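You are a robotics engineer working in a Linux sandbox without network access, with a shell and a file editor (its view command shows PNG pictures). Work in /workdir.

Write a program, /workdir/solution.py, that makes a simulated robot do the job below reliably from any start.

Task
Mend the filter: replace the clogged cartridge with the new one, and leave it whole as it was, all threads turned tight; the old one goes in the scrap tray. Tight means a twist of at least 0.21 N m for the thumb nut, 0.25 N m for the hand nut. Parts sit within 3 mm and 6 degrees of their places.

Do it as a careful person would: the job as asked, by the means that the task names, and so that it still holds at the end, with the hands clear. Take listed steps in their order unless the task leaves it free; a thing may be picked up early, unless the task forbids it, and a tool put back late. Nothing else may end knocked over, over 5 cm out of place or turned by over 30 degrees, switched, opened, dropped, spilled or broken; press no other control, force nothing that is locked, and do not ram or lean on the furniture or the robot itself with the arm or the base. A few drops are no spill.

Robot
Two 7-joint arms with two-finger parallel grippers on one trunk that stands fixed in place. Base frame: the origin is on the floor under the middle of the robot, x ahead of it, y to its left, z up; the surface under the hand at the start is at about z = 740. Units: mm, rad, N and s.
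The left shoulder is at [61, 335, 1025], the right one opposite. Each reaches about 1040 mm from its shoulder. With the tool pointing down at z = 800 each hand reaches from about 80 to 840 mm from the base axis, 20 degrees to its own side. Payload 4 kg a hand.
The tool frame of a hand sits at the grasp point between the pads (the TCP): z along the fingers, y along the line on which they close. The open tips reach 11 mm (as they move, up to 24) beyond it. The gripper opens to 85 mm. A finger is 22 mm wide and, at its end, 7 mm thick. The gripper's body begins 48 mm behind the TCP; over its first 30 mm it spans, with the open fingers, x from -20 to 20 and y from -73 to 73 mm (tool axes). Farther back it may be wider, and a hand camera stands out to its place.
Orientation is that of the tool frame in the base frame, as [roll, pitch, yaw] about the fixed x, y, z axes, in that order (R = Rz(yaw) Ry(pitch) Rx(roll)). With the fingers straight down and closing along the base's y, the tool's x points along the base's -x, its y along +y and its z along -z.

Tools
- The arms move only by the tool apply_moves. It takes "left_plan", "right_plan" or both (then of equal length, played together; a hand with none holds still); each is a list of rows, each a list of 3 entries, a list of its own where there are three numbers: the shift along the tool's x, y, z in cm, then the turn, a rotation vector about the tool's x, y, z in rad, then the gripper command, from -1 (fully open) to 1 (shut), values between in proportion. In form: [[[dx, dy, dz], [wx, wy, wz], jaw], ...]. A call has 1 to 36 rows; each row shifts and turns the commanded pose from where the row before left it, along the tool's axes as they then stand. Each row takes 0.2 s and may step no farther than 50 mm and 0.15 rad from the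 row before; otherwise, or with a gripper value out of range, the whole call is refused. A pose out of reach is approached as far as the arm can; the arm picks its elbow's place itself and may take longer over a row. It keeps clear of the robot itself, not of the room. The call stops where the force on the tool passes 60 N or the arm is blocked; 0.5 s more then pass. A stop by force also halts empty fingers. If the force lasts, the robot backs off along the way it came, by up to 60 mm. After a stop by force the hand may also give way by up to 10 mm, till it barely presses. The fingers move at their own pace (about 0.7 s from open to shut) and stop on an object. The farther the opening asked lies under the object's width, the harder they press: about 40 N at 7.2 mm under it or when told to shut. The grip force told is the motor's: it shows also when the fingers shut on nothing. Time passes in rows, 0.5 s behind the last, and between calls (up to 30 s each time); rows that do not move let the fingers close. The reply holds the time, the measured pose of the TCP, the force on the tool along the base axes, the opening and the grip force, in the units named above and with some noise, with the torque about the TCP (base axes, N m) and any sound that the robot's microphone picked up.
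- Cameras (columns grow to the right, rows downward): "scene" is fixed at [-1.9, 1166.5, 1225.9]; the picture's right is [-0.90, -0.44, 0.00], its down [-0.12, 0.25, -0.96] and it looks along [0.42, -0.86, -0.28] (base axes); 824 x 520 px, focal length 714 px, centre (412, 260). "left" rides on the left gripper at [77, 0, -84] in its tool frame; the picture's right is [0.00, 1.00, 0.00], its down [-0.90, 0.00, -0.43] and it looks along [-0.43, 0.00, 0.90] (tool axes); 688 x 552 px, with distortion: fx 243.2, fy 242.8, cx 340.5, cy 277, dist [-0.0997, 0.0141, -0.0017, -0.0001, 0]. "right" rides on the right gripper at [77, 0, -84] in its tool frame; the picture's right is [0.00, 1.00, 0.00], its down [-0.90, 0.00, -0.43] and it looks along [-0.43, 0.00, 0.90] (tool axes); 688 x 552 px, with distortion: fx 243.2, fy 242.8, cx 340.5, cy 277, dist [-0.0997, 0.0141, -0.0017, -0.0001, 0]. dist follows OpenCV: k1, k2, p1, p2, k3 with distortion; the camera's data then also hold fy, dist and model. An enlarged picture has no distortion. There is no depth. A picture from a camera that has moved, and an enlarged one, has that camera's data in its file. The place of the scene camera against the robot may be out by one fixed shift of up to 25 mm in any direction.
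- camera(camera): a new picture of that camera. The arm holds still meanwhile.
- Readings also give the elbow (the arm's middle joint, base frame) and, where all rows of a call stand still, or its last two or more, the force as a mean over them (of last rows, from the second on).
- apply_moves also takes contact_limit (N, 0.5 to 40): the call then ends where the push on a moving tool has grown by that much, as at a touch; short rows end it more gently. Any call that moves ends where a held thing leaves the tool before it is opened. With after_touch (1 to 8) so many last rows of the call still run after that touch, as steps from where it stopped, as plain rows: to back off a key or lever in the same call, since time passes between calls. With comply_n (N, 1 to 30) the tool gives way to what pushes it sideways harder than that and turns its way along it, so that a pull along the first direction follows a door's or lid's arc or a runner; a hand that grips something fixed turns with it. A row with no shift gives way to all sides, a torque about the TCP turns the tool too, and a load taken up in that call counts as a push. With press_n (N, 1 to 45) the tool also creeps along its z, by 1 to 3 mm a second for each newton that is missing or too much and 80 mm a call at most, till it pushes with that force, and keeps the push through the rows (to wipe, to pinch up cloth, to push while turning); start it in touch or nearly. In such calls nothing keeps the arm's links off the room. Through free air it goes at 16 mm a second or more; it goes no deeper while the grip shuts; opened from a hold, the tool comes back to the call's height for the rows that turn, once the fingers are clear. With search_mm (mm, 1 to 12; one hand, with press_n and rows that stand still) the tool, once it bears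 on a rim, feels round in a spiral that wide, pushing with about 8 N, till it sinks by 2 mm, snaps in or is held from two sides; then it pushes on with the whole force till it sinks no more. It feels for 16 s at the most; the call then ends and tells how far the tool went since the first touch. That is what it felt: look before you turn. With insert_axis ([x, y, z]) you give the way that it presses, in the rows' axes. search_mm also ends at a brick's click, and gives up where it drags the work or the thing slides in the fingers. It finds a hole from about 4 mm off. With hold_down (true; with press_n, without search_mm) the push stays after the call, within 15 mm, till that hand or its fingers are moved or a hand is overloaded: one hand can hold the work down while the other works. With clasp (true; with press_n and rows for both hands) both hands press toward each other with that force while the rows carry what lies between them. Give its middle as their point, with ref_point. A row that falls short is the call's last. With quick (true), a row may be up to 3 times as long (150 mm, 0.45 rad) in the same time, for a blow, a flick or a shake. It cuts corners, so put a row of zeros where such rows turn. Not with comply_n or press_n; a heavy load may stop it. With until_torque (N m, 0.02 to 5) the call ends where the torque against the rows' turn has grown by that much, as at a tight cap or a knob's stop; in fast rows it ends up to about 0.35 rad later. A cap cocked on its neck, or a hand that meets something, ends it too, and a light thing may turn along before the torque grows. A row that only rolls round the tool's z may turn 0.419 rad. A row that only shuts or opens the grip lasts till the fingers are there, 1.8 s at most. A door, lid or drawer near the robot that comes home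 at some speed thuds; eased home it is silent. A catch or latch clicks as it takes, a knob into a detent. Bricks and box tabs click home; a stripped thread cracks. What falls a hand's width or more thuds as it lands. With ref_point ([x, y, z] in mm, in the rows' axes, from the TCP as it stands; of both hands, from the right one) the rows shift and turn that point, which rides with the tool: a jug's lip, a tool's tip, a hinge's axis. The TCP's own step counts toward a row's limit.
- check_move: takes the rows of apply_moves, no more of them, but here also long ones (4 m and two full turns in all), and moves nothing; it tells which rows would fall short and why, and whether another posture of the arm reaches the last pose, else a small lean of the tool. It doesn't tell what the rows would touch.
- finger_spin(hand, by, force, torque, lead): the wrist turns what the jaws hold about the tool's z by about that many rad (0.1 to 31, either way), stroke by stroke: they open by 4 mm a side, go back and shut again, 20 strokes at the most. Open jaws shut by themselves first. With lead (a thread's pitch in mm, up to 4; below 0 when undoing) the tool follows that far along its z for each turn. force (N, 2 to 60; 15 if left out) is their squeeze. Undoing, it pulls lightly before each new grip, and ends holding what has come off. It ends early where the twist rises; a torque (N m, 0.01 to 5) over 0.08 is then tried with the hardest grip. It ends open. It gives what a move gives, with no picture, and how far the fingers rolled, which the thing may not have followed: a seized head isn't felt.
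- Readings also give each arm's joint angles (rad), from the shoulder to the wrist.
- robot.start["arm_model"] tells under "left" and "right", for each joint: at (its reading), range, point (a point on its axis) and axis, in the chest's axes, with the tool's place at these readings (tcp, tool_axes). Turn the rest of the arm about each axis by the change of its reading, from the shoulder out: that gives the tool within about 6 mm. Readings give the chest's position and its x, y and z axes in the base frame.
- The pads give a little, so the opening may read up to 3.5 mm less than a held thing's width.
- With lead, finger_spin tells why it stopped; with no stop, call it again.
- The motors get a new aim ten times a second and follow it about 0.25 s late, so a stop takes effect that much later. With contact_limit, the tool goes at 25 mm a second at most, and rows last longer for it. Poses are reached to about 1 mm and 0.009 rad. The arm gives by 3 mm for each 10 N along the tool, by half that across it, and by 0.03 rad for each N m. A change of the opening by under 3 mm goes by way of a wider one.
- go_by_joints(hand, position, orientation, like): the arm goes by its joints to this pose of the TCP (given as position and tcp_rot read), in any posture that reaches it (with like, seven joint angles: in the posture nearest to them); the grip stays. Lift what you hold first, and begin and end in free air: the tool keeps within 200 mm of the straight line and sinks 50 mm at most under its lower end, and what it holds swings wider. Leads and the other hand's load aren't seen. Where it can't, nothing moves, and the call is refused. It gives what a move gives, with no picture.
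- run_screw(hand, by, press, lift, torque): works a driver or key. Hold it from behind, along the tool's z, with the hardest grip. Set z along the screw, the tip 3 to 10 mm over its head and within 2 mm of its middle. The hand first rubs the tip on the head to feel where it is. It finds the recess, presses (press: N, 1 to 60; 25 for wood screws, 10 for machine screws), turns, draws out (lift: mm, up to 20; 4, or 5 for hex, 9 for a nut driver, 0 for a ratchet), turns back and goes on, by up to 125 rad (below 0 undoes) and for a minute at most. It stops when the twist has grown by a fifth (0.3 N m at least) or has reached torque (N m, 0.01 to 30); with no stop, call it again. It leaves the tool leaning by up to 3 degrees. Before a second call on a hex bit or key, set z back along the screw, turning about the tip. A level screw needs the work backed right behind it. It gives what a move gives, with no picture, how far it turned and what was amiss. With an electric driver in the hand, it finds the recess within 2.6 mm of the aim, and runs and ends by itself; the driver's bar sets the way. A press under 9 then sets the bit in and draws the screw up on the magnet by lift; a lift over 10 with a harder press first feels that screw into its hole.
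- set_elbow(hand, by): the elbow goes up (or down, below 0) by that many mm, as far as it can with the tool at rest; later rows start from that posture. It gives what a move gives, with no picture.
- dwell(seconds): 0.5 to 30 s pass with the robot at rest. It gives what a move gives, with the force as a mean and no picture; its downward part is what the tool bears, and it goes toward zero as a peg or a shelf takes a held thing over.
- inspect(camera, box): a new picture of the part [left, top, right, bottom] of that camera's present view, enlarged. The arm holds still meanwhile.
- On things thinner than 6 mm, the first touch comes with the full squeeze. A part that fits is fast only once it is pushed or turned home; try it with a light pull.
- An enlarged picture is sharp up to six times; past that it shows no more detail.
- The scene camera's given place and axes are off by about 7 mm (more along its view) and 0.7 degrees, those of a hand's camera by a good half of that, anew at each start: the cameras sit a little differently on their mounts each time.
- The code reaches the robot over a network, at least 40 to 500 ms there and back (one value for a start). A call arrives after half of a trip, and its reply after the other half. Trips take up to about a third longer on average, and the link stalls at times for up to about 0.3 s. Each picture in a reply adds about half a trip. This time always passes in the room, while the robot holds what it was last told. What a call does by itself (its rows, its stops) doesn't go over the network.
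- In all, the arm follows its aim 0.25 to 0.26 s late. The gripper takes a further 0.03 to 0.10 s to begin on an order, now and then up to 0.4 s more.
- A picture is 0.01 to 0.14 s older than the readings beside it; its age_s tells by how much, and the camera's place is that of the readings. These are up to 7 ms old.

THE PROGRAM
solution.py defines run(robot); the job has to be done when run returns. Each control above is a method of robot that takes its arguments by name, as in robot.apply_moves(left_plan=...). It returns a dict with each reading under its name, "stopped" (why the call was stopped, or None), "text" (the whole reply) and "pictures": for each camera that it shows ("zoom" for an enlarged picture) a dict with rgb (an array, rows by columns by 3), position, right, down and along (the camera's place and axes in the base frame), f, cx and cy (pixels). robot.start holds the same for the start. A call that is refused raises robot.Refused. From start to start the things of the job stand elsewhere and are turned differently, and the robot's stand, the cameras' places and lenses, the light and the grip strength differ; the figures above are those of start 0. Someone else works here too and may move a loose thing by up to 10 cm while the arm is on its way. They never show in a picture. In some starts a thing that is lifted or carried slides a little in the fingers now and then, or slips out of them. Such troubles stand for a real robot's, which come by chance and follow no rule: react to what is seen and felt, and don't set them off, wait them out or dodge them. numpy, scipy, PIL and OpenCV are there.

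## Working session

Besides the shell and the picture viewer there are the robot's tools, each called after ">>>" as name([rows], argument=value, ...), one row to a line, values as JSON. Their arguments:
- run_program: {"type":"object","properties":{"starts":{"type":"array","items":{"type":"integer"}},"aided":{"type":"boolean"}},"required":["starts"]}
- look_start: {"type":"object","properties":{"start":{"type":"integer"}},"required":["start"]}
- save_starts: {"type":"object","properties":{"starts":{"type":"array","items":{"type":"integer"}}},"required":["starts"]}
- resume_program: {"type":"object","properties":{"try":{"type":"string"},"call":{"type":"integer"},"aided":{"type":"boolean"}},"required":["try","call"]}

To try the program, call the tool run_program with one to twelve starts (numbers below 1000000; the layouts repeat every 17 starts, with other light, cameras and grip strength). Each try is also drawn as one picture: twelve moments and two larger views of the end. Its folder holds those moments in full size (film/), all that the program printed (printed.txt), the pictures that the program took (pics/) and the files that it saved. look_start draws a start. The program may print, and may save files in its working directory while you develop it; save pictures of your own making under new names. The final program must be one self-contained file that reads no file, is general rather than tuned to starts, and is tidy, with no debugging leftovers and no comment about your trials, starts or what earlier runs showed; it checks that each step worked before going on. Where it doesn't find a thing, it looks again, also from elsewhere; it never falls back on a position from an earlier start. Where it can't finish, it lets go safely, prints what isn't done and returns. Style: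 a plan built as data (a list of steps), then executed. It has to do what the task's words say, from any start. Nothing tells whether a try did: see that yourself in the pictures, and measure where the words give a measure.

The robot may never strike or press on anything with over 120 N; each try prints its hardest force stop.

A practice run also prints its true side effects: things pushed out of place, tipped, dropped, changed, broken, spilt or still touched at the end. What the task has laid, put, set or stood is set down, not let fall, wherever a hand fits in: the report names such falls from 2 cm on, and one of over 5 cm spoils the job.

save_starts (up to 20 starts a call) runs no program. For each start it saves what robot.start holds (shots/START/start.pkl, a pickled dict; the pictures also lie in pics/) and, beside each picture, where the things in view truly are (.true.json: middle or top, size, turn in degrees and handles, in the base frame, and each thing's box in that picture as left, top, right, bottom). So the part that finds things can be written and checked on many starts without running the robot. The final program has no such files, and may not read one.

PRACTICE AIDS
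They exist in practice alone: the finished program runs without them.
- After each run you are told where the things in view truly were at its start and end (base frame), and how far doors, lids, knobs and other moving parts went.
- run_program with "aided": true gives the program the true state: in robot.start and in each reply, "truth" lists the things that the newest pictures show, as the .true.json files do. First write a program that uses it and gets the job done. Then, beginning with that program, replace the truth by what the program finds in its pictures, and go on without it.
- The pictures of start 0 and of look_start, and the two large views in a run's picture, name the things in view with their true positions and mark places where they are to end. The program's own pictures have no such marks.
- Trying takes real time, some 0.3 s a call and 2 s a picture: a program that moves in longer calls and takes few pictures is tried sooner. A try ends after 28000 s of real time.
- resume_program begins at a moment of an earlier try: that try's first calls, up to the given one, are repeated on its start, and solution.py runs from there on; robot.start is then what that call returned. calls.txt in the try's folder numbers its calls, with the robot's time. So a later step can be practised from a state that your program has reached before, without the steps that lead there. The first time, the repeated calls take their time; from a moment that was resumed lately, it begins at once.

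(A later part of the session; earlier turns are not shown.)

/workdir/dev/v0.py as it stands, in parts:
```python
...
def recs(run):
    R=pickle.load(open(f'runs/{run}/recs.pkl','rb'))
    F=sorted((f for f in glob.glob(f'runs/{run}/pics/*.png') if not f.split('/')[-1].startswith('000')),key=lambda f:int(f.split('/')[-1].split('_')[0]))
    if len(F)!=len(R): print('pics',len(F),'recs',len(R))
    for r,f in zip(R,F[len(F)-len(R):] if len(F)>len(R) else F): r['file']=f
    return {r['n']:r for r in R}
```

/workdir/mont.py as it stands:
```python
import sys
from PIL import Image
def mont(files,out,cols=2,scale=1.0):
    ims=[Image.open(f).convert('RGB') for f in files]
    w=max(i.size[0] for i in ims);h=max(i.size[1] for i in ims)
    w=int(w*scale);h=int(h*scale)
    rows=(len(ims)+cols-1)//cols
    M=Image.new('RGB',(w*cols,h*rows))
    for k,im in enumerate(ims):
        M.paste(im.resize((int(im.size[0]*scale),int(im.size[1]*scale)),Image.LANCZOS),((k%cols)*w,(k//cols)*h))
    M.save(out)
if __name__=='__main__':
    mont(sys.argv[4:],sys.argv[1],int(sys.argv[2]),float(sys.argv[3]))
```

>>> run_program(starts=[2,4,18,20,23,27,30,33,40,41,42,43], aided=true)

```text
start 2: the program ran to its end; ended at 1448 s after 688 calls; force stops 0; side effects: none; picture: runs/017_start2/film.png
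truly, at the start (base frame, mm): filter head middle [609.0, 56.0, 827.0], turned -82.0 degrees; new cartridge middle [426.0, 284.0, 778.0], turned 105.0 degrees; carbon cartridge middle [614.0, 20.0, 804.0], turned -82.0 degrees; clamp bar middle [609.0, 56.0, 841.0], turned -82.0 degrees; filter cover middle [609.0, 56.0, 829.0], turned -82.0 degrees; sealing washer middle [609.0, 56.0, 898.0], turned -82.0 degrees; thumb nut middle [609.0, 56.0, 854.0], turned -82.0 degrees; hand nut middle [609.0, 56.0, 913.0], turned -82.0 degrees; clogged cartridge middle [604.0, 91.0, 804.0], turned -82.0 degrees; scrap top [533.0, -257.0, 744.0], turned -104.0 degrees; scrap tray middle [533.0, -257.0, 757.0], turned -104.0 degrees
truly, at the end (base frame, mm): filter head middle [609.0, 56.0, 827.0], turned -82.0 degrees; new cartridge middle [604.0, 91.0, 804.0], turned 73.0 degrees; carbon cartridge middle [614.0, 20.0, 804.0], turned -82.0 degrees; clamp bar middle [609.0, 56.0, 841.0], turned 99.0 degrees; filter cover middle [610.0, 56.0, 829.0], turned -86.0 degrees; sealing washer middle [609.0, 55.0, 898.0], turned -82.0 degrees; thumb nut middle [609.0, 56.0, 854.0], turned -21.0 degrees; hand nut middle [609.0, 56.0, 913.0], turned 35.0 degrees; clogged cartridge middle [524.0, -221.0, 782.0], turned -50.0 degrees; scrap top [533.0, -257.0, 744.0], turned -104.0 degrees; scrap tray middle [533.0, -257.0, 757.0], turned -104.0 degrees; filter leaflet middle [775.0, 415.0, 873.0], turned -79.0 degrees
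put_on: the filter cover slipped out of the fingers
put_on: the filter cover slipped out of the fingers

start 4: the program ran to its end; ended at 788 s after 482 calls; force stops 0; side effects: none; picture: runs/017_start4/film.png
truly, at the start (base frame, mm): filter head middle [355.0, 171.0, 827.0], turned -55.0 degrees; new cartridge middle [232.0, 365.0, 778.0], turned 11.0 degrees; carbon cartridge middle [375.0, 142.0, 804.0], turned -55.0 degrees; clamp bar middle [355.0, 171.0, 841.0], turned -55.0 degrees; filter cover middle [355.0, 171.0, 829.0], turned -55.0 degrees; sealing washer middle [355.0, 171.0, 898.0], turned -55.0 degrees; thumb nut middle [355.0, 171.0, 854.0], turned -55.0 degrees; hand nut middle [355.0, 171.0, 913.0], turned -55.0 degrees; clogged cartridge middle [334.0, 201.0, 804.0], turned -55.0 degrees; scrap top [395.0, -134.0, 744.0], turned -100.0 degrees; scrap tray middle [395.0, -134.0, 757.0], turned -100.0 degrees; filter leaflet middle [683.0, 290.0, 873.0], turned -78.0 degrees
truly, at the end (base frame, mm): filter head middle [355.0, 171.0, 827.0], turned -55.0 degrees; new cartridge middle [346.0, 525.0, 758.0], turned 128.0 degrees; carbon cartridge middle [375.0, 142.0, 804.0], turned -55.0 degrees; clamp bar middle [361.0, 574.0, 745.0], turned 22.0 degrees; filter cover middle [444.0, 378.0, 803.0], turned -56.0 degrees; sealing washer middle [563.0, 592.0, 745.0], turned 1.0 degrees; thumb nut middle [479.0, 551.0, 748.0], turned 43.0 degrees; hand nut middle [507.0, 33.0, 750.0], turned 45.0 degrees; clogged cartridge middle [397.0, -136.0, 782.0], turned -55.0 degrees; scrap top [395.0, -134.0, 744.0], turned -100.0 degrees
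take_off: the sealing washer slipped out of the fingers
take_off: the sealing washer slipped out of the fingers
put_on: the new cartridge slipped out of the fingers
put_on: the hand did not get to [  39.  321. 1095.]: out of reach
put_on: it found no way there; nothing moved
put_on: it found no way there; nothing moved
put_on: the hand did not get to [  39.  321. 1095.]: out of reach
put_on: the hand did not get to [  39.  321. 1095.]: out of reach
Not done: put_on new cartridge; put_on clamp bar; screw_on thumb nut; put_on filter cover; put_on sealing washer; screw_on hand nut; stand_back

start 18: the program ran to its end; ended at 1335 s after 537 calls; force stops 0; side effects: none; picture: runs/017_start18/film.png
truly, at the start (base frame, mm): filter head middle [411.0, 195.0, 827.0], turned -40.0 degrees; new cartridge middle [466.0, 420.0, 778.0], turned 25.0 degrees; carbon cartridge middle [439.0, 172.0, 804.0], turned -40.0 degrees; clamp bar middle [411.0, 195.0, 841.0], turned -40.0 degrees; filter cover middle [411.0, 195.0, 829.0], turned -40.0 degrees; sealing washer middle [411.0, 195.0, 898.0], turned -40.0 degrees; thumb nut middle [411.0, 195.0, 854.0], turned -40.0 degrees; hand nut middle [411.0, 195.0, 913.0], turned -40.0 degrees; clogged cartridge middle [384.0, 218.0, 804.0], turned -40.0 degrees; scrap top [431.0, -91.0, 744.0], turned -88.0 degrees; filter leaflet middle [714.0, 438.0, 873.0], turned -91.0 degrees; scrap tray middle [431.0, -91.0, 757.0], turned -88.0 degrees
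truly, at the end (base frame, mm): filter head middle [411.0, 195.0, 827.0], turned -40.0 degrees; new cartridge middle [384.0, 218.0, 804.0], turned -4.0 degrees; carbon cartridge middle [439.0, 172.0, 804.0], turned -40.0 degrees; clamp bar middle [411.0, 194.0, 841.0], turned -40.0 degrees; filter cover middle [411.0, 195.0, 829.0], turned -40.0 degrees; sealing washer middle [412.0, 195.0, 898.0], turned -40.0 degrees; thumb nut middle [411.0, 195.0, 854.0], turned 66.0 degrees; hand nut middle [411.0, 195.0, 913.0], turned 77.0 degrees; clogged cartridge middle [433.0, -91.0, 782.0], turned -40.0 degrees; scrap top [431.0, -91.0, 744.0], turned -88.0 degrees; scrap tray middle [431.0, -91.0, 757.0], turned -88.0 degrees; filter leaflet middle [714.0, 438.0, 873.0], turned -91.0 degrees

start 20: the program ran to its end; ended at 1333 s after 532 calls; force stops 0; side effects: none; picture: runs/017_start20/film.png
truly, at the start (base frame, mm): filter head middle [392.0, 188.0, 827.0], turned -100.0 degrees; new cartridge middle [290.0, 35.0, 778.0], turned -161.0 degrees; carbon cartridge middle [386.0, 153.0, 804.0], turned -100.0 degrees; clamp bar middle [392.0, 188.0, 841.0], turned -100.0 degrees; filter cover middle [392.0, 188.0, 829.0], turned -100.0 degrees; sealing washer middle [392.0, 188.0, 898.0], turned -100.0 degrees; thumb nut middle [392.0, 188.0, 854.0], turned -100.0 degrees; hand nut middle [392.0, 188.0, 913.0], turned -100.0 degrees; clogged cartridge middle [398.0, 223.0, 804.0], turned -100.0 degrees; scrap top [327.0, -161.0, 744.0], turned -103.0 degrees; scrap tray middle [327.0, -161.0, 757.0], turned -103.0 degrees; filter leaflet middle [689.0, 433.0, 873.0], turned -90.0 degrees
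truly, at the end (base frame, mm): filter head middle [392.0, 188.0, 827.0], turned -100.0 degrees; new cartridge middle [398.0, 224.0, 804.0], turned -124.0 degrees; carbon cartridge middle [386.0, 153.0, 804.0], turned -100.0 degrees; clamp bar middle [392.0, 189.0, 841.0], turned 81.0 degrees; filter cover middle [392.0, 189.0, 829.0], turned -100.0 degrees; sealing washer middle [393.0, 188.0, 898.0], turned -100.0 degrees; thumb nut middle [392.0, 188.0, 854.0], turned -12.0 degrees; hand nut middle [392.0, 188.0, 913.0], turned -4.0 degrees; clogged cartridge middle [330.0, -162.0, 782.0], turned -100.0 degrees; scrap top [327.0, -161.0, 744.0], turned -103.0 degrees; filter leaflet middle [689.0, 433.0, 873.0], turned -90.0 degrees

start 23: the program ran to its end; ended at 1309 s after 620 calls; force stops 0; side effects: none; picture: runs/017_start23/film.png
truly, at the start (base frame, mm): filter head middle [406.0, 129.0, 827.0], turned -52.0 degrees; new cartridge middle [298.0, 337.0, 778.0], turned -105.0 degrees; carbon cartridge middle [428.0, 101.0, 804.0], turned -52.0 degrees; clamp bar middle [406.0, 129.0, 841.0], turned -52.0 degrees; filter cover middle [406.0, 129.0, 829.0], turned -52.0 degrees; sealing washer middle [406.0, 129.0, 898.0], turned -52.0 degrees; thumb nut middle [406.0, 129.0, 854.0], turned -52.0 degrees; hand nut middle [406.0, 129.0, 913.0], turned -52.0 degrees; clogged cartridge middle [383.0, 157.0, 804.0], turned -52.0 degrees; scrap top [374.0, -139.0, 744.0], turned -75.0 degrees; scrap tray middle [374.0, -139.0, 757.0], turned -75.0 degrees; filter leaflet middle [728.0, 445.0, 873.0], turned -92.0 degrees
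truly, at the end (base frame, mm): filter head middle [406.0, 129.0, 827.0], turned -52.0 degrees; new cartridge middle [383.0, 157.0, 804.0], turned -73.0 degrees; carbon cartridge middle [428.0, 101.0, 804.0], turned -51.0 degrees; clamp bar middle [405.0, 129.0, 841.0], turned 129.0 degrees; filter cover middle [405.0, 129.0, 829.0], turned -46.0 degrees; sealing washer middle [405.0, 129.0, 898.0], turned -50.0 degrees; thumb nut middle [406.0, 129.0, 854.0], turned 40.0 degrees; hand nut middle [406.0, 129.0, 913.0], turned 59.0 degrees; clogged cartridge middle [377.0, -138.0, 782.0], turned -52.0 degrees; scrap top [374.0, -139.0, 744.0], turned -75.0 degrees; scrap tray middle [374.0, -139.0, 757.0], turned -75.0 degrees

start 27: the program ran to its end; ended at 1267 s after 537 calls; force stops 0; side effects: none; picture: runs/017_start27/film.png
truly, at the start (base frame, mm): filter head middle [440.0, 91.0, 827.0], turned -115.0 degrees; new cartridge middle [366.0, 284.0, 778.0], turned -59.0 degrees; carbon cartridge middle [425.0, 58.0, 804.0], turned -115.0 degrees; clamp bar middle [440.0, 91.0, 841.0], turned -115.0 degrees; filter cover middle [440.0, 91.0, 829.0], turned -115.0 degrees; sealing washer middle [440.0, 91.0, 898.0], turned -115.0 degrees; thumb nut middle [440.0, 91.0, 854.0], turned -115.0 degrees; hand nut middle [440.0, 91.0, 913.0], turned -115.0 degrees; clogged cartridge middle [455.0, 124.0, 804.0], turned -115.0 degrees; scrap top [518.0, -169.0, 744.0], turned -81.0 degrees; scrap tray middle [518.0, -169.0, 757.0], turned -81.0 degrees; filter leaflet middle [691.0, 492.0, 873.0], turned -71.0 degrees
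truly, at the end (base frame, mm): filter head middle [440.0, 91.0, 827.0], turned -115.0 degrees; new cartridge middle [455.0, 123.0, 804.0], turned -64.0 degrees; carbon cartridge middle [425.0, 58.0, 804.0], turned -115.0 degrees; clamp bar middle [440.0, 90.0, 841.0], turned 64.0 degrees; filter cover middle [440.0, 91.0, 829.0], turned -115.0 degrees; sealing washer middle [440.0, 90.0, 898.0], turned -115.0 degrees; thumb nut middle [440.0, 91.0, 854.0], turned -51.0 degrees; hand nut middle [440.0, 91.0, 913.0], turned -93.0 degrees; clogged cartridge middle [520.0, -170.0, 782.0], turned -115.0 degrees; scrap top [518.0, -169.0, 744.0], turned -81.0 degrees; scrap tray middle [518.0, -169.0, 757.0], turned -81.0 degrees

start 30: the program ran to its end; ended at 1158 s after 570 calls; force stops 0; side effects: none; picture: runs/017_start30/film.png
truly, at the start (base frame, mm): filter head middle [498.0, 30.0, 827.0], turned -64.0 degrees; new cartridge middle [464.0, 273.0, 778.0], turned 20.0 degrees; carbon cartridge middle [514.0, -2.0, 804.0], turned -64.0 degrees; clamp bar middle [498.0, 30.0, 841.0], turned -64.0 degrees; filter cover middle [498.0, 30.0, 829.0], turned -64.0 degrees; sealing washer middle [498.0, 30.0, 898.0], turned -64.0 degrees; thumb nut middle [498.0, 30.0, 854.0], turned -64.0 degrees; hand nut middle [498.0, 30.0, 913.0], turned -64.0 degrees; clogged cartridge middle [482.0, 62.0, 804.0], turned -64.0 degrees; scrap top [511.0, -230.0, 744.0], turned -108.0 degrees; scrap tray middle [511.0, -230.0, 757.0], turned -108.0 degrees
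truly, at the end (base frame, mm): filter head middle [498.0, 30.0, 827.0], turned -64.0 degrees; new cartridge middle [482.0, 62.0, 804.0], turned -6.0 degrees; carbon cartridge middle [514.0, -2.0, 804.0], turned -64.0 degrees; clamp bar middle [498.0, 30.0, 841.0], turned -64.0 degrees; filter cover middle [497.0, 30.0, 829.0], turned -63.0 degrees; sealing washer middle [498.0, 30.0, 898.0], turned -65.0 degrees; thumb nut middle [498.0, 30.0, 854.0], turned 38.0 degrees; hand nut middle [498.0, 30.0, 913.0], turned 30.0 degrees; clogged cartridge middle [497.0, -208.0, 782.0], turned -64.0 degrees; scrap top [511.0, -230.0, 744.0], turned -108.0 degrees; scrap tray middle [511.0, -230.0, 757.0], turned -108.0 degrees

start 33: the program ran to its end; ended at 1331 s after 561 calls; force stops 0; side effects: none; picture: runs/017_start33/film.png
truly, at the start (base frame, mm): filter head middle [424.0, 146.0, 827.0], turned -103.0 degrees; new cartridge middle [382.0, 417.0, 778.0], turned 54.0 degrees; carbon cartridge middle [416.0, 111.0, 804.0], turned -103.0 degrees; clamp bar middle [424.0, 146.0, 841.0], turned -103.0 degrees; filter cover middle [424.0, 146.0, 829.0], turned -103.0 degrees; sealing washer middle [424.0, 146.0, 898.0], turned -103.0 degrees; thumb nut middle [424.0, 146.0, 854.0], turned -103.0 degrees; hand nut middle [424.0, 146.0, 913.0], turned -103.0 degrees; clogged cartridge middle [432.0, 181.0, 804.0], turned -103.0 degrees; scrap top [358.0, -100.0, 744.0], turned -59.0 degrees; scrap tray middle [358.0, -100.0, 757.0], turned -59.0 degrees; filter leaflet middle [676.0, 549.0, 873.0], turned -107.0 degrees
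truly, at the end (base frame, mm): filter head middle [424.0, 146.0, 827.0], turned -103.0 degrees; new cartridge middle [432.0, 180.0, 804.0], turned 22.0 degrees; carbon cartridge middle [416.0, 110.0, 804.0], turned -103.0 degrees; clamp bar middle [425.0, 146.0, 841.0], turned 77.0 degrees; filter cover middle [424.0, 147.0, 829.0], turned -101.0 degrees; sealing washer middle [424.0, 146.0, 898.0], turned -102.0 degrees; thumb nut middle [424.0, 146.0, 854.0], turned 2.0 degrees; hand nut middle [424.0, 146.0, 913.0], turned 1.0 degrees; clogged cartridge middle [361.0, -100.0, 782.0], turned -103.0 degrees; scrap top [358.0, -100.0, 744.0], turned -59.0 degrees; scrap tray middle [358.0, -100.0, 757.0], turned -59.0 degrees

start 40: the program ran to its end; ended at 1187 s after 552 calls; force stops 0; side effects: none; picture: runs/017_start40/film.png
truly, at the start (base frame, mm): filter head middle [406.0, 129.0, 827.0], turned -52.0 degrees; new cartridge middle [298.0, 337.0, 778.0], turned -105.0 degrees; carbon cartridge middle [428.0, 101.0, 804.0], turned -52.0 degrees; clamp bar middle [406.0, 129.0, 841.0], turned -52.0 degrees; filter cover middle [406.0, 129.0, 829.0], turned -52.0 degrees; sealing washer middle [406.0, 129.0, 898.0], turned -52.0 degrees; thumb nut middle [406.0, 129.0, 854.0], turned -52.0 degrees; hand nut middle [406.0, 129.0, 913.0], turned -52.0 degrees; clogged cartridge middle [383.0, 157.0, 804.0], turned -52.0 degrees; scrap top [374.0, -139.0, 744.0], turned -75.0 degrees; scrap tray middle [374.0, -139.0, 757.0], turned -75.0 degrees; filter leaflet middle [728.0, 445.0, 873.0], turned -92.0 degrees
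truly, at the end (base frame, mm): filter head middle [406.0, 129.0, 827.0], turned -52.0 degrees; new cartridge middle [384.0, 157.0, 804.0], turned -58.0 degrees; carbon cartridge middle [428.0, 101.0, 804.0], turned -52.0 degrees; clamp bar middle [406.0, 129.0, 841.0], turned -52.0 degrees; filter cover middle [406.0, 128.0, 829.0], turned -52.0 degrees; sealing washer middle [406.0, 128.0, 898.0], turned -52.0 degrees; thumb nut middle [406.0, 129.0, 854.0], turned 71.0 degrees; hand nut middle [406.0, 129.0, 913.0], turned 78.0 degrees; clogged cartridge middle [375.0, -141.0, 782.0], turned -52.0 degrees; scrap top [374.0, -139.0, 744.0], turned -75.0 degrees; scrap tray middle [374.0, -139.0, 757.0], turned -75.0 degrees

start 41: the program ran to its end; ended at 1160 s after 553 calls; force stops 0; side effects: none; picture: runs/017_start41/film.png
truly, at the start (base frame, mm): filter head middle [489.0, 239.0, 827.0], turned -87.0 degrees; new cartridge middle [275.0, 337.0, 778.0], turned -170.0 degrees; carbon cartridge middle [490.0, 203.0, 804.0], turned -87.0 degrees; clamp bar middle [489.0, 239.0, 841.0], turned -87.0 degrees; filter cover middle [489.0, 239.0, 829.0], turned -87.0 degrees; sealing washer middle [489.0, 239.0, 898.0], turned -87.0 degrees; thumb nut middle [489.0, 239.0, 854.0], turned -87.0 degrees; hand nut middle [489.0, 239.0, 913.0], turned -87.0 degrees; clogged cartridge middle [487.0, 275.0, 804.0], turned -87.0 degrees; scrap top [385.0, -52.0, 744.0], turned -100.0 degrees; scrap tray middle [385.0, -52.0, 757.0], turned -100.0 degrees; filter leaflet middle [628.0, 614.0, 873.0], turned -77.0 degrees
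truly, at the end (base frame, mm): filter head middle [489.0, 239.0, 827.0], turned -87.0 degrees; new cartridge middle [487.0, 274.0, 804.0], turned 159.0 degrees; carbon cartridge middle [491.0, 203.0, 804.0], turned -87.0 degrees; clamp bar middle [489.0, 239.0, 841.0], turned -88.0 degrees; filter cover middle [488.0, 238.0, 829.0], turned -87.0 degrees; sealing washer middle [489.0, 238.0, 898.0], turned -86.0 degrees; thumb nut middle [489.0, 239.0, 854.0], turned 12.0 degrees; hand nut middle [489.0, 239.0, 913.0], turned -58.0 degrees; clogged cartridge middle [389.0, -53.0, 782.0], turned -87.0 degrees; scrap top [385.0, -52.0, 744.0], turned -100.0 degrees; scrap tray middle [385.0, -52.0, 757.0], turned -100.0 degrees

start 42: the program ran to its end; ended at 1183 s after 601 calls; force stops 0; side effects: none; picture: runs/017_start42/film.png
truly, at the start (base frame, mm): filter head middle [522.0, 125.0, 827.0], turned -131.0 degrees; new cartridge middle [476.0, 337.0, 778.0], turned 99.0 degrees; carbon cartridge middle [498.0, 98.0, 804.0], turned -131.0 degrees; clamp bar middle [522.0, 125.0, 841.0], turned -131.0 degrees; filter cover middle [522.0, 125.0, 829.0], turned -131.0 degrees; sealing washer middle [522.0, 125.0, 898.0], turned -131.0 degrees; thumb nut middle [522.0, 125.0, 854.0], turned -131.0 degrees; hand nut middle [522.0, 125.0, 913.0], turned -131.0 degrees; clogged cartridge middle [546.0, 152.0, 804.0], turned -131.0 degrees; scrap top [578.0, -160.0, 744.0], turned -117.0 degrees; scrap tray middle [578.0, -160.0, 757.0], turned -117.0 degrees; filter leaflet middle [783.0, 247.0, 873.0], turned -85.0 degrees
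truly, at the end (base frame, mm): filter head middle [522.0, 125.0, 827.0], turned -131.0 degrees; new cartridge middle [547.0, 152.0, 804.0], turned 10.0 degrees; carbon cartridge middle [499.0, 98.0, 804.0], turned -131.0 degrees; clamp bar middle [523.0, 125.0, 841.0], turned -132.0 degrees; filter cover middle [523.0, 124.0, 829.0], turned -134.0 degrees; sealing washer middle [522.0, 124.0, 898.0], turned -131.0 degrees; thumb nut middle [522.0, 125.0, 854.0], turned -29.0 degrees; hand nut middle [522.0, 125.0, 913.0], turned -22.0 degrees; clogged cartridge middle [573.0, -156.0, 782.0], turned -131.0 degrees; scrap top [578.0, -160.0, 744.0], turned -117.0 degrees; filter leaflet middle [783.0, 247.0, 873.0], turned -85.0 degrees; scrap tray middle [578.0, -160.0, 757.0], turned -117.0 degrees
put_on: the hand did not come clear of the sealing washer

start 43: the program ran to its end; ended at 1141 s after 552 calls; force stops 0; side effects: none; picture: runs/017_start43/film.png
truly, at the start (base frame, mm): filter head middle [424.0, 110.0, 827.0], turned -41.0 degrees; new cartridge middle [390.0, 361.0, 778.0], turned -46.0 degrees; carbon cartridge middle [451.0, 86.0, 804.0], turned -41.0 degrees; clamp bar middle [424.0, 110.0, 841.0], turned -41.0 degrees; filter cover middle [424.0, 110.0, 829.0], turned -41.0 degrees; sealing washer middle [424.0, 110.0, 898.0], turned -41.0 degrees; thumb nut middle [424.0, 110.0, 854.0], turned -41.0 degrees; hand nut middle [424.0, 110.0, 913.0], turned -41.0 degrees; clogged cartridge middle [397.0, 134.0, 804.0], turned -41.0 degrees; scrap top [438.0, -191.0, 744.0], turned -87.0 degrees; scrap tray middle [438.0, -191.0, 757.0], turned -87.0 degrees; filter leaflet middle [711.0, 372.0, 873.0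], turned -91.0 degrees
truly, at the end (base frame, mm): filter head middle [424.0, 110.0, 827.0], turned -41.0 degrees; new cartridge middle [398.0, 134.0, 804.0], turned -55.0 degrees; carbon cartridge middle [451.0, 86.0, 804.0], turned -41.0 degrees; clamp bar middle [425.0, 110.0, 841.0], turned -42.0 degrees; filter cover middle [424.0, 109.0, 829.0], turned -41.0 degrees; sealing washer middle [424.0, 109.0, 898.0], turned -40.0 degrees; thumb nut middle [424.0, 110.0, 854.0], turned -61.0 degrees; hand nut middle [424.0, 110.0, 913.0], turned 68.0 degrees; clogged cartridge middle [441.0, -191.0, 782.0], turned -41.0 degrees; scrap top [438.0, -191.0, 744.0], turned -87.0 degrees; scrap tray middle [438.0, -191.0, 757.0], turned -87.0 degrees; filter leaflet middle [711.0, 372.0, 873.0], turned -91.0 degrees
```

```bash
cd /workdir && ls runs | head -60 | tr '\n' ' '; ls runs/001*/pics runs/002*/pics | head -60; cat ev.py show.py
```

```text
002_start10 003_start0 004_start0 004_start1 004_start2 004_start3 005_start0 006_start0 007_start0 008_start0 009_start0 009_start10 009_start11 009_start12 009_start14 009_start2 009_start4 009_start5 009_start7 009_start9 010_start2 010_start4 011_start2 012_start2 013_start0 013_start1 013_start11 013_start14 013_start15 013_start2 013_start3 013_start5 013_start7 013_start9 014_start0 014_start15 014_start5 015_start1 015_start5 016_start17 016_start18 016_start2 016_start20 016_start22 016_start23 016_start25 016_start27 016_start30 016_start33 016_start4 016_start7 017_start18 017_start2 017_start20 017_start23 017_start27 017_start30 017_start33 017_start4 017_start40 runs/002_start10/pics:
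000_left.json
000_left.png
000_right.json
000_right.png
000_scene.json
000_scene.png
001_zoom.json
001_zoom.png
002_zoom.json
002_zoom.png
003_zoom.json
003_zoom.png
004_zoom.json
004_zoom.png
005_zoom.json
005_zoom.png
006_zoom.json
006_zoom.png
007_zoom.json
007_zoom.png
008_zoom.json
008_zoom.png
009_zoom.json
009_zoom.png
010_zoom.json
010_zoom.png
011_zoom.json
011_zoom.png
012_zoom.json
012_zoom.png
import sys,glob,re
pat=sys.argv[2] if len(sys.argv)>2 else r'TROUBLE|LOST|heard|felt in|low elbow|spot taken|stopped:|Error'
for f in sorted(glob.glob(f'runs/{sys.argv[1]}*/log.txt')):
    out=[l.rstrip()[:int(sys.argv[3]) if len(sys.argv)>3 else 150] for l in open(f) if re.search(pat,l) and 'tighten' not in l.split()[1:2] or ('tighten' in pat and 'tighten' in l)]
    print('==',f.split('/')[1]); print('\n'.join(out)) if out else 0
import sys;sys.path.insert(0,'dev')
from v0 import *
from mont import mont
import os
if os.path.exists('/tmp/m.png'): os.remove('/tmp/m.png')
fs=[]
for a in sys.argv[3:]:
    run,ns=a.split(':');R=recs(run)
    fs+=[R[int(n)]['file'] for n in ns.split(',')]
mont(fs,'/tmp/m.png',int(sys.argv[1]),float(sys.argv[2]))ls: cannot access 'runs/001*/pics': No such file or directory
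```

```bash
cd /workdir && python3 ev.py 017 'TROUBLE|LOST|heard|felt in|low elbow|spot taken|stopped:|Traceback' 260
```

```text
== 017_start18
[1005/400]    stopped: the twist at the wrist rose to the torque asked for
[1324/529]    stopped: the twist at the wrist rose to the torque asked for
== 017_start2
[652/287]    low elbow [312.5, 52.5, 1216.7]
[655/288]    low elbow [316.7, 46.8, 1199.3]
[985/436]    stopped: the twist at the wrist rose to the torque asked for
[1020/459]    stopped: stopped in row 5 (left hand): the held thing left the tool; the commanded p
[1020/459] TROUBLE the filter cover slipped out of the fingers
[1027/464] LOST filter cover hand [ 555.2  409.1 1066.5] 188 truth (array([533., 408., 803.]), 0, -84.0)
[1102/520]    stopped: stopped in row 8 (left hand): the held thing left the tool; the commanded p
[1102/520]    heard: thud | stopped in row 8 (left hand): the h
[1102/520] TROUBLE the filter cover slipped out of the fingers
[1269/634]    stopped: stopped in row 1 (left hand): it sank and bears again, or is held from two
[1269/634] felt in 0.3000000000000682 [ 0.14 -0.92] [-0.89 -0.64  6.73] stopped in row 1 (left hand): it sank and bears again, or is held from two
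[1439/680]    stopped: the twist at the wrist rose to the torque asked for
== 017_start20
[1014/402]    stopped: the twist at the wrist rose to the torque asked for
[1107/458]    stopped: stopped in row 1 (left hand): it sank and bears again, or is held from two
[1107/458] felt in -0.6000000000000227 [ 0.44 -0.22] [-1.32  0.77  4.02] stopped in row 1 (left hand): it sank and bears again, or is held from two
[1322/524]    stopped: the twist at the wrist rose to the torque asked for
== 017_start23
[1003/475]    stopped: the twist at the wrist rose to the torque asked for
[1093/537]    stopped: stopped in row 1 (left hand): it sank and bears again, or is held from two
[1093/537] felt in -0.39999999999997726 [-0.83  1.37] [-0.97  2.38  6.17] stopped in row 1 (left hand): it sank and bears again, or is held from two
[1300/612]    stopped: the twist at the wrist rose to the torque asked for
== 017_start27
[620/250]    low elbow [354.4, 97.4, 1214.0]
[624/251]    low elbow [364.3, 94.2, 1195.6]
[956/400]    stopped: the twist at the wrist rose to the torque asked for
[1050/457]    stopped: stopped in row 1 (left hand): it sank and bears again, or is held from two
[1050/457] felt in -0.20000000000004547 [-0.49 -0.41] [-0.82  0.78  3.73] stopped in row 1 (left hand): it sank and bears again, or is held from two
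[1257/529]    stopped: the twist at the wrist rose to the torque asked for
== 017_start30
[577/276]    low elbow [322.3, 49.9, 1203.3]
[580/277]    low elbow [328.3, 49.5, 1186.5]
[880/431]    stopped: the twist at the wrist rose to the torque asked for
[957/489]    stopped: stopped in row 1 (left hand): it sank and bears again, or is held from two
[957/489] felt in -0.20000000000004547 [-0.07  0.31] [-0.03  1.85  5.34] stopped in row 1 (left hand): it sank and bears again, or is held from two
[1150/562]    stopped: the twist at the wrist rose to the torque asked for
== 017_start33
[1014/424]    stopped: the twist at the wrist rose to the torque asked for
[1109/481]    stopped: stopped in row 1 (left hand): it sank and bears again, or is held from two
[1109/481] felt in 0.20000000000004547 [-0.06  0.98] [-1.29  0.1   4.96] stopped in row 1 (left hand): it sank and bears again, or is held from two
[1321/553]    stopped: the twist at the wrist rose to the torque asked for
== 017_start4
[272/120] TROUBLE the sealing washer slipped out of the fingers
[276/125] LOST sealing washer hand [ 353.9  171.9 1044.8] 151 truth (array([355., 171., 898.]), 0, -53.0)
[317/162]    heard: thud
[317/162] TROUBLE the sealing washer slipped out of the fingers
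[322/167] LOST sealing washer hand [ 558.   584.7 1044.8] 207 truth (array([563., 592., 745.]), 180, 1.0)
[689/374]    stopped: stopped in row 8 (left hand): the held thing left the tool; the commanded p
[689/374]    heard: thud | stopped in row 8 (left hand): the h
[689/374] TROUBLE the new cartridge slipped out of the fingers
[694/379] LOST new cartridge hand [ 391.4  560.2 1045.2] 214 truth (array([346., 525., 758.]), 90, 128.0)
[728/416] TROUBLE the hand did not get to [  39.  321. 1095.]: out of reach
[730/418] TROUBLE it found no way there; nothing moved
[732/420] TROUBLE it found no way there; nothing moved
[759/448] TROUBLE the hand did not get to [  39.  321. 1095.]: out of reach
[783/476] TROUBLE the hand did not get to [  39.  321. 1095.]: out of reach
== 017_start40
[907/420]    stopped: the twist at the wrist rose to the torque asked for
[1178/544]    stopped: the twist at the wrist rose to the torque asked for
== 017_start41
[895/428]    stopped: the twist at the wrist rose to the torque asked for
[1152/545]    stopped: the twist at the wrist rose to the torque asked for
== 017_start42
[568/281]    low elbow [334.2, 50.6, 1178.3]
[571/282]    low elbow [328.7, 44.1, 1167.2]
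[872/437]    stopped: the twist at the wrist rose to the torque asked for
[975/508] felt in -0.5 [-1.22 -0.68] [-0.46  0.7   7.38] None
[978/510] TROUBLE the hand did not come clear of the sealing washer
[1176/593]    stopped: the twist at the wrist rose to the torque asked for
== 017_start43
[589/277]    low elbow [326.6, 80.1, 1237.5]
[876/422]    stopped: the twist at the wrist rose to the torque asked for
[1134/544]    stopped: the twist at the wrist rose to the torque asked for
```

```bash
cd /workdir && cat mont.py; python3 - <<'EOF'
from mont import mont
import glob
fs=sorted(glob.glob('runs/002_start10/pics/*_zoom.png'))
print(len(fs))
mont(fs,'/tmp/m.png',5,0.4)
EOF
```

```text
import sys
from PIL import Image
def mont(files,out,cols=2,scale=1.0):
    ims=[Image.open(f).convert('RGB') for f in files]
    w=max(i.size[0] for i in ims);h=max(i.size[1] for i in ims)
    w=int(w*scale);h=int(h*scale)
    rows=(len(ims)+cols-1)//cols
    M=Image.new('RGB',(w*cols,h*rows))
    for k,im in enumerate(ims):
        M.paste(im.resize((int(im.size[0]*scale),int(im.size[1]*scale)),Image.LANCZOS),((k%cols)*w,(k//cols)*h))
    M.save(out)
if __name__=='__main__':
    mont(sys.argv[4:],sys.argv[1],int(sys.argv[2]),float(sys.argv[3]))
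12
```

View /tmp/m.png

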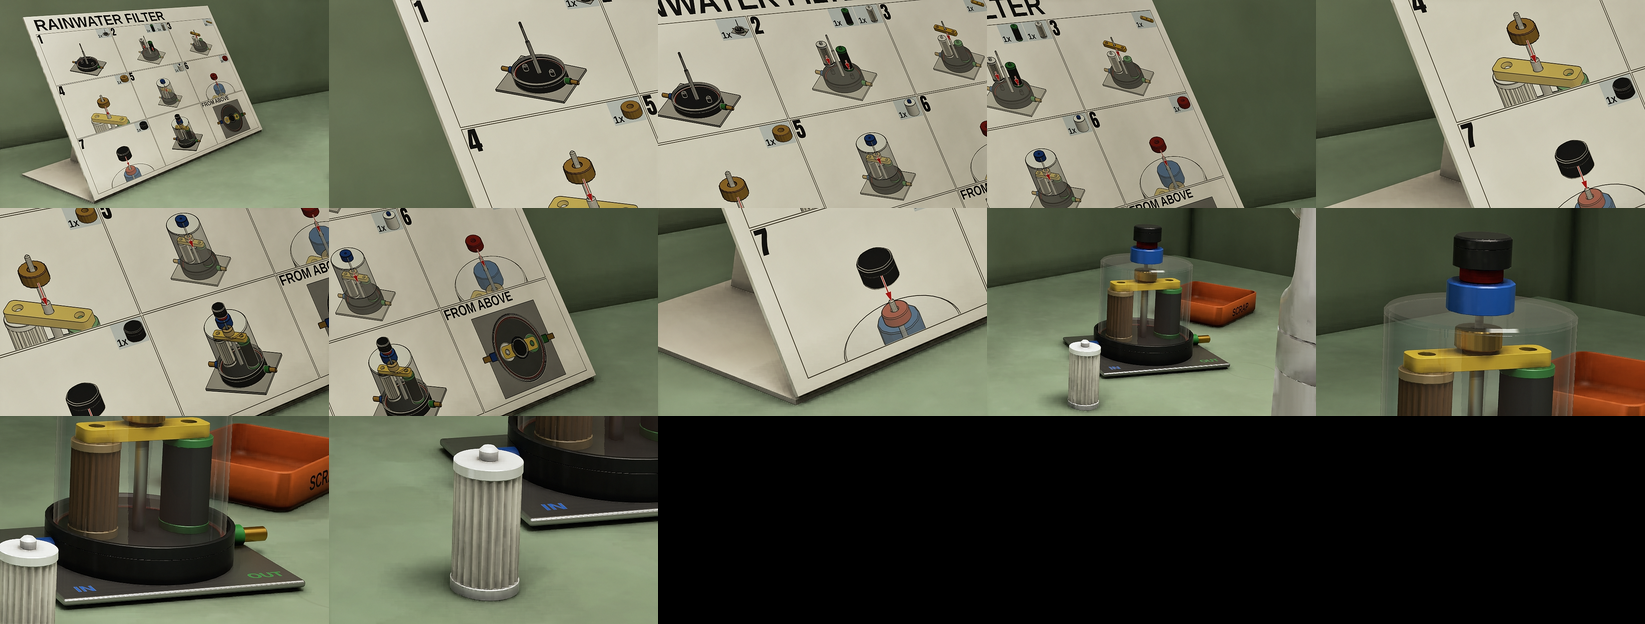

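```bash
cd /workdir && for s in 2 4; do echo == $s; awk '{split($1,a,"/"); n=a[2]+0; print n, $0}' runs/017_start$s/fine.txt | awk -v s=$s '(s==2 && (($1>=455&&$1<=459)||($1>=512&&$1<=520))) || (s==4 && (($1>=116&&$1<=120)||($1>=157&&$1<=162)||($1>=369&&$1<=374)))' | cut -d' ' -f2- | cut -c1-150; done; grep -n "" runs/017_start2/log.txt | sed -n '/1102\/520/,+22p' | cut -c1-170; cat dev/v0.py dev/load.py dev/exp_head.py
```

```text
== 2
[1018.2/458] filter cover [555.9, 409.2, 888.8] foot 15 43.5 33.6 [-0.3, -0.8, -3.2] 
[1020.5/459] filter cover [555.1, 409.1, 1068.0] foot 194 0.0 27.3 [0.5, -0.5, -0.2] stopped in row 5 (left hand): the held thing left the tool; 
[1098.3/518] filter cover [532.4, 408.0, 888.8] foot 15 43.5 33.2 [0.1, -0.3, -1.7] 
[1100.2/519] filter cover [530.4, 406.9, 1067.1] foot 194 43.5 33.6 [-0.5, -0.2, -3.8] 
[1102.5/520] filter cover [576.8, 193.7, 1068.0] foot 194 0.0 26.3 [-0.9, 0.0, 0.0] stopped in row 8 (left hand): the held thing left the tool; 
== 4
[271.7/120] sealing washer [353.5, 171.7, 930.6] foot 165 15.0 2.1 [0.4, 0.0, 0.4] 
[312.5/160] sealing washer [353.8, 172.4, 929.5] foot 164 27.6 44.2 [-1.6, -1.3, 0.0] 
[313.5/161] sealing washer [353.6, 172.6, 957.7] foot 192 27.6 45.1 [0.2, -0.4, 0.4] 
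[316.7/162] sealing washer [557.9, 587.4, 957.1] foot 192 0.0 2.0 [0.3, -0.2, 0.8] 
[685.1/372] new cartridge [231.5, 366.0, 830.4] foot 14 35.3 44.9 [0.1, -0.7, -0.7] 
[686.8/373] new cartridge [231.7, 364.9, 1009.0] foot 193 35.3 44.9 [-0.3, -0.4, -1.7] 
[689.0/374] new cartridge [391.3, 560.1, 1008.8] foot 193 0.1 36.1 [0.8, -1.2, -0.3] stopped in row 8 (left hand): the held thing left the tool; 
141:[1102/520]    stopped: stopped in row 8 (left hand): the held thing left the tool; the commanded p
142:[1102/520]    heard: thud | stopped in row 8 (left hand): the h
143:[1102/520] TROUBLE the filter cover slipped out of the fingers
144:[1102/520] STEP put_on filter cover
145:[1110/526]    T filter cover [549.0, 336.0, 803.0] yaw -87.0 tilt 0
146:[1110/527]    see thumb nut [608.6  55.9] moved [ 0.1 -0.2] err [-0.4 -0.1] swell -0.01 share 1.00
147:[1110/528]    see filter cover NONE
148:[1117/535]    see filter cover [548.4 335.7] moved [-3.6 -0.3] err [-0.6 -0.3] swell -0.08 share 0.91
149:[1126/542]    see thumb nut [608.3  56. ] moved [-0.2  0. ] err [-0.7 -0. ] swell -0.02 share 1.00
150:[1139/550]    see filter cover [548.6 335.7] moved [ 2.6 -3.3] err [-0.4 -0.3] swell -0.02 share 0.89
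151:[1147/556]    see filter cover [548.4 335.9] moved [-0.2  0.1] err [-0.6 -0.1] swell -0.02 share 1.00
152:[1164/566]    T held filter cover [ -0.7   0.1 -70.3] tilt 0 foot 0.2
153:[1164/566]    see filter cover [610.3  56. ] moved [-0.1  0.7] err [-0.7  1. ] swell 0.04 share 0.76
154:[1164/566] hold filter cover [ 0.24 -0.63] (0.04, np.float64(0.76)) 43.5
155:[1177/574] lower filter cover 0.2 [-0.2 -0.1 -1.7] stopped in row 13 (left hand): the force on the tool changed by as much as 
156:[1180/577]    T filter cover [610.0, 56.0, 829.0] yaw -86.0 tilt 0
157:[1180/577]    see filter cover [609.3  56.1] moved [1.  0.1] err [-0.7  0.1] swell 0.01 share 1.00
158:[1180/577] STEP put_on sealing washer
159:[1188/583]    see sealing washer [617.5 254.8] moved [-0.5 -0.2] err [-0.5 -0.2] swell -0.37 share 0.97
160:[1193/586]    see sealing washer [617.4 255.1] moved [-0.1  0.3] err [-0.6  0.1] swell -0.23 share 1.00
161:[1207/596]    T held sealing washer [ -1.3  -0.3 -19.9] tilt 0 foot 0.6
162:[1207/596]    see sealing washer [607.4  55.8] moved [-0.4  0.3] err [-1.6  0.8] swell -0.13 share 0.98
163:[1207/596] hold sealing washer [0.52 0.02] (-0.13, np.float64(0.98)) 27.8
import pickle,cv2,json,glob,numpy as np
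from PIL import Image
np.set_printoptions(suppress=True,linewidth=200,precision=2)
def proj(pic,P):
    d=np.asarray(P,float)-pic['position'];z=d@pic['along']
    x,y=d@pic['right']/z,d@pic['down']/z
    r2=x*x+y*y
    if 'dist' in pic:
        k1,k2,p1,p2,k3=pic['dist'];k=1+k1*r2+k2*r2*r2+k3*r2**3
        x,y=x*k+2*p1*x*y+p2*(r2+2*x*x),y*k+p1*(r2+2*y*y)+2*p2*x*y
    return np.where(z>0,pic['cx']+pic['f']*x,-1),pic['cy']+pic.get('fy',pic['f'])*y
def truths(s):
    T={}
    for c in ['scene','left','right']:
        for t in json.load(open(f'shots/{s}/pics/000_{c}.true.json'))['things']: T[t['name']]=t
    return T
def start(s): return pickle.load(open(f'shots/{s}/start.pkl','rb'))
def loadpic(png):
    d=json.load(open(png[:-4]+'.json'));d['rgb']=np.array(Image.open(png).convert('RGB'));return d
def recs(run):
    R=pickle.load(open(f'runs/{run}/recs.pkl','rb'))
    F=sorted((f for f in glob.glob(f'runs/{run}/pics/*.png') if not f.split('/')[-1].startswith('000')),key=lambda f:int(f.split('/')[-1].split('_')[0]))
    if len(F)!=len(R): print('pics',len(F),'recs',len(R))
    for r,f in zip(R,F[len(F)-len(R):] if len(F)>len(R) else F): r['file']=f
    return {r['n']:r for r in R}
import sys,glob;sys.path.insert(0,'dev')
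from v0 import *
for f in sorted(glob.glob('src/*.py')): exec(compile(open(f).read(),f,'exec'))

np.set_printoptions(suppress=True, linewidth=200, precision=2)
_LOG = open("log.txt", "w")
def NOTE(*a): print(*a, file=_LOG, flush=True)
def tr(r, name):
    return next((t for t in r["truth"] if t["name"] == name), None)
def quick(robot):
    job = Job(robot); hand = job.hand
    job.axis = np.array(tr(robot.start, "filter head")["centre"][:2])
    job.hands["right"].stow(); hand.go(hand.reachable([*hand.aim[:2], HIGH + 75])); hand.unwind()
    return job, hand
```

```bash
cd /workdir && python3 - <<'EOF'
import sys;sys.path.insert(0,'dev')
from v0 import *
import glob
for d in sorted(glob.glob('runs/01[0-7]*')):
    try: R=recs(d.split('/')[1])
    except Exception as e: continue
    L=[(n,r['lost'],[ (t['centre'],t['tilt']) for t in r['truth'] if t['name']==r['lost']]) for n,r in R.items() if r.get('lost')]
    if L: print(d,L)
EOF
```

```text
runs/016_start2 [(401, 'clamp bar', [([508.0, 620.0, 745.0], 0)]), (405, 'clamp bar', [([508.0, 620.0, 745.0], 0)]), (409, 'clamp bar', [([508.0, 620.0, 745.0], 0)])]
runs/017_start2 [(468, 'filter cover', [([533.0, 408.0, 803.0], 0)]), (472, 'filter cover', [([533.0, 408.0, 803.0], 0)]), (476, 'filter cover', [([533.0, 408.0, 803.0], 0)])]
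runs/017_start4 [(129, 'sealing washer', [([355.0, 171.0, 898.0], 0)]), (133, 'sealing washer', [([355.0, 171.0, 898.0], 0)]), (137, 'sealing washer', [([355.0, 171.0, 898.0], 0)]), (171, 'sealing washer', [([563.0, 592.0, 745.0], 180)]), (175, 'sealing washer', [([563.0, 592.0, 745.0], 180)]), (179, 'sealing washer', [([563.0, 592.0, 745.0], 180)]), (383, 'new cartridge', [([346.0, 525.0, 758.0], 90)]), (387, 'new cartridge', [([346.0, 525.0, 758.0], 90)]), (391, 'new cartridge', [([346.0, 525.0, 758.0], 90)])]
```

```bash
cd /workdir && python3 - <<'EOF'
import sys;sys.path.insert(0,'dev')
from v0 import *
R=recs('017_start4')
for t in R[383]['truth']: print(t)
EOF
python3 show.py 3 0.75 017_start4:133,171,179,382,383,391
```

```text
{'name': 'filter head', 'centre': [355.0, 171.0, 827.0], 'size': [206.0, 156.0, 173.0], 'yaw': -55.0, 'tilt': 0, 'foot_top_z': [740.0, 913.0]}
{'name': 'new cartridge', 'centre': [346.0, 525.0, 758.0], 'size': [36.0, 36.0, 77.0], 'yaw': 128.0, 'tilt': 90, 'foot_top_z': [739.0, 776.0]}
{'name': 'carbon cartridge', 'centre': [375.0, 142.0, 804.0], 'size': [36.0, 36.0, 77.0], 'yaw': -55.0, 'tilt': 0, 'foot_top_z': [766.0, 843.0]}
{'name': 'clamp bar', 'centre': [361.0, 574.0, 745.0], 'size': [98.0, 24.0, 10.0], 'yaw': 22.0, 'tilt': 0, 'foot_top_z': [740.0, 750.0]}
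{'name': 'filter cover', 'centre': [444.0, 378.0, 803.0], 'size': [123.0, 123.0, 127.0], 'yaw': -56.0, 'tilt': 0, 'foot_top_z': [740.0, 867.0]}
{'name': 'sealing washer', 'centre': [563.0, 592.0, 745.0], 'size': [27.0, 27.0, 10.0], 'yaw': 1.0, 'tilt': 180, 'foot_top_z': [740.0, 750.0]}
{'name': 'thumb nut', 'centre': [479.0, 551.0, 748.0], 'size': [30.0, 30.0, 16.0], 'yaw': 43.0, 'tilt': 0, 'foot_top_z': [740.0, 756.0]}
{'name': 'hand nut', 'centre': [507.0, 33.0, 750.0], 'size': [38.0, 38.0, 20.0], 'yaw': 45.0, 'tilt': 0, 'foot_top_z': [740.0, 760.0]}
{'name': 'clogged cartridge', 'centre': [397.0, -136.0, 782.0], 'size': [36.0, 36.0, 77.0], 'yaw': -55.0, 'tilt': 0, 'foot_top_z': [744.0, 821.0]}
{'name': 'scrap', 'top': [395.0, -134.0, 744.0], 'size': [144.0, 114.0], 'yaw': -100.0}
```

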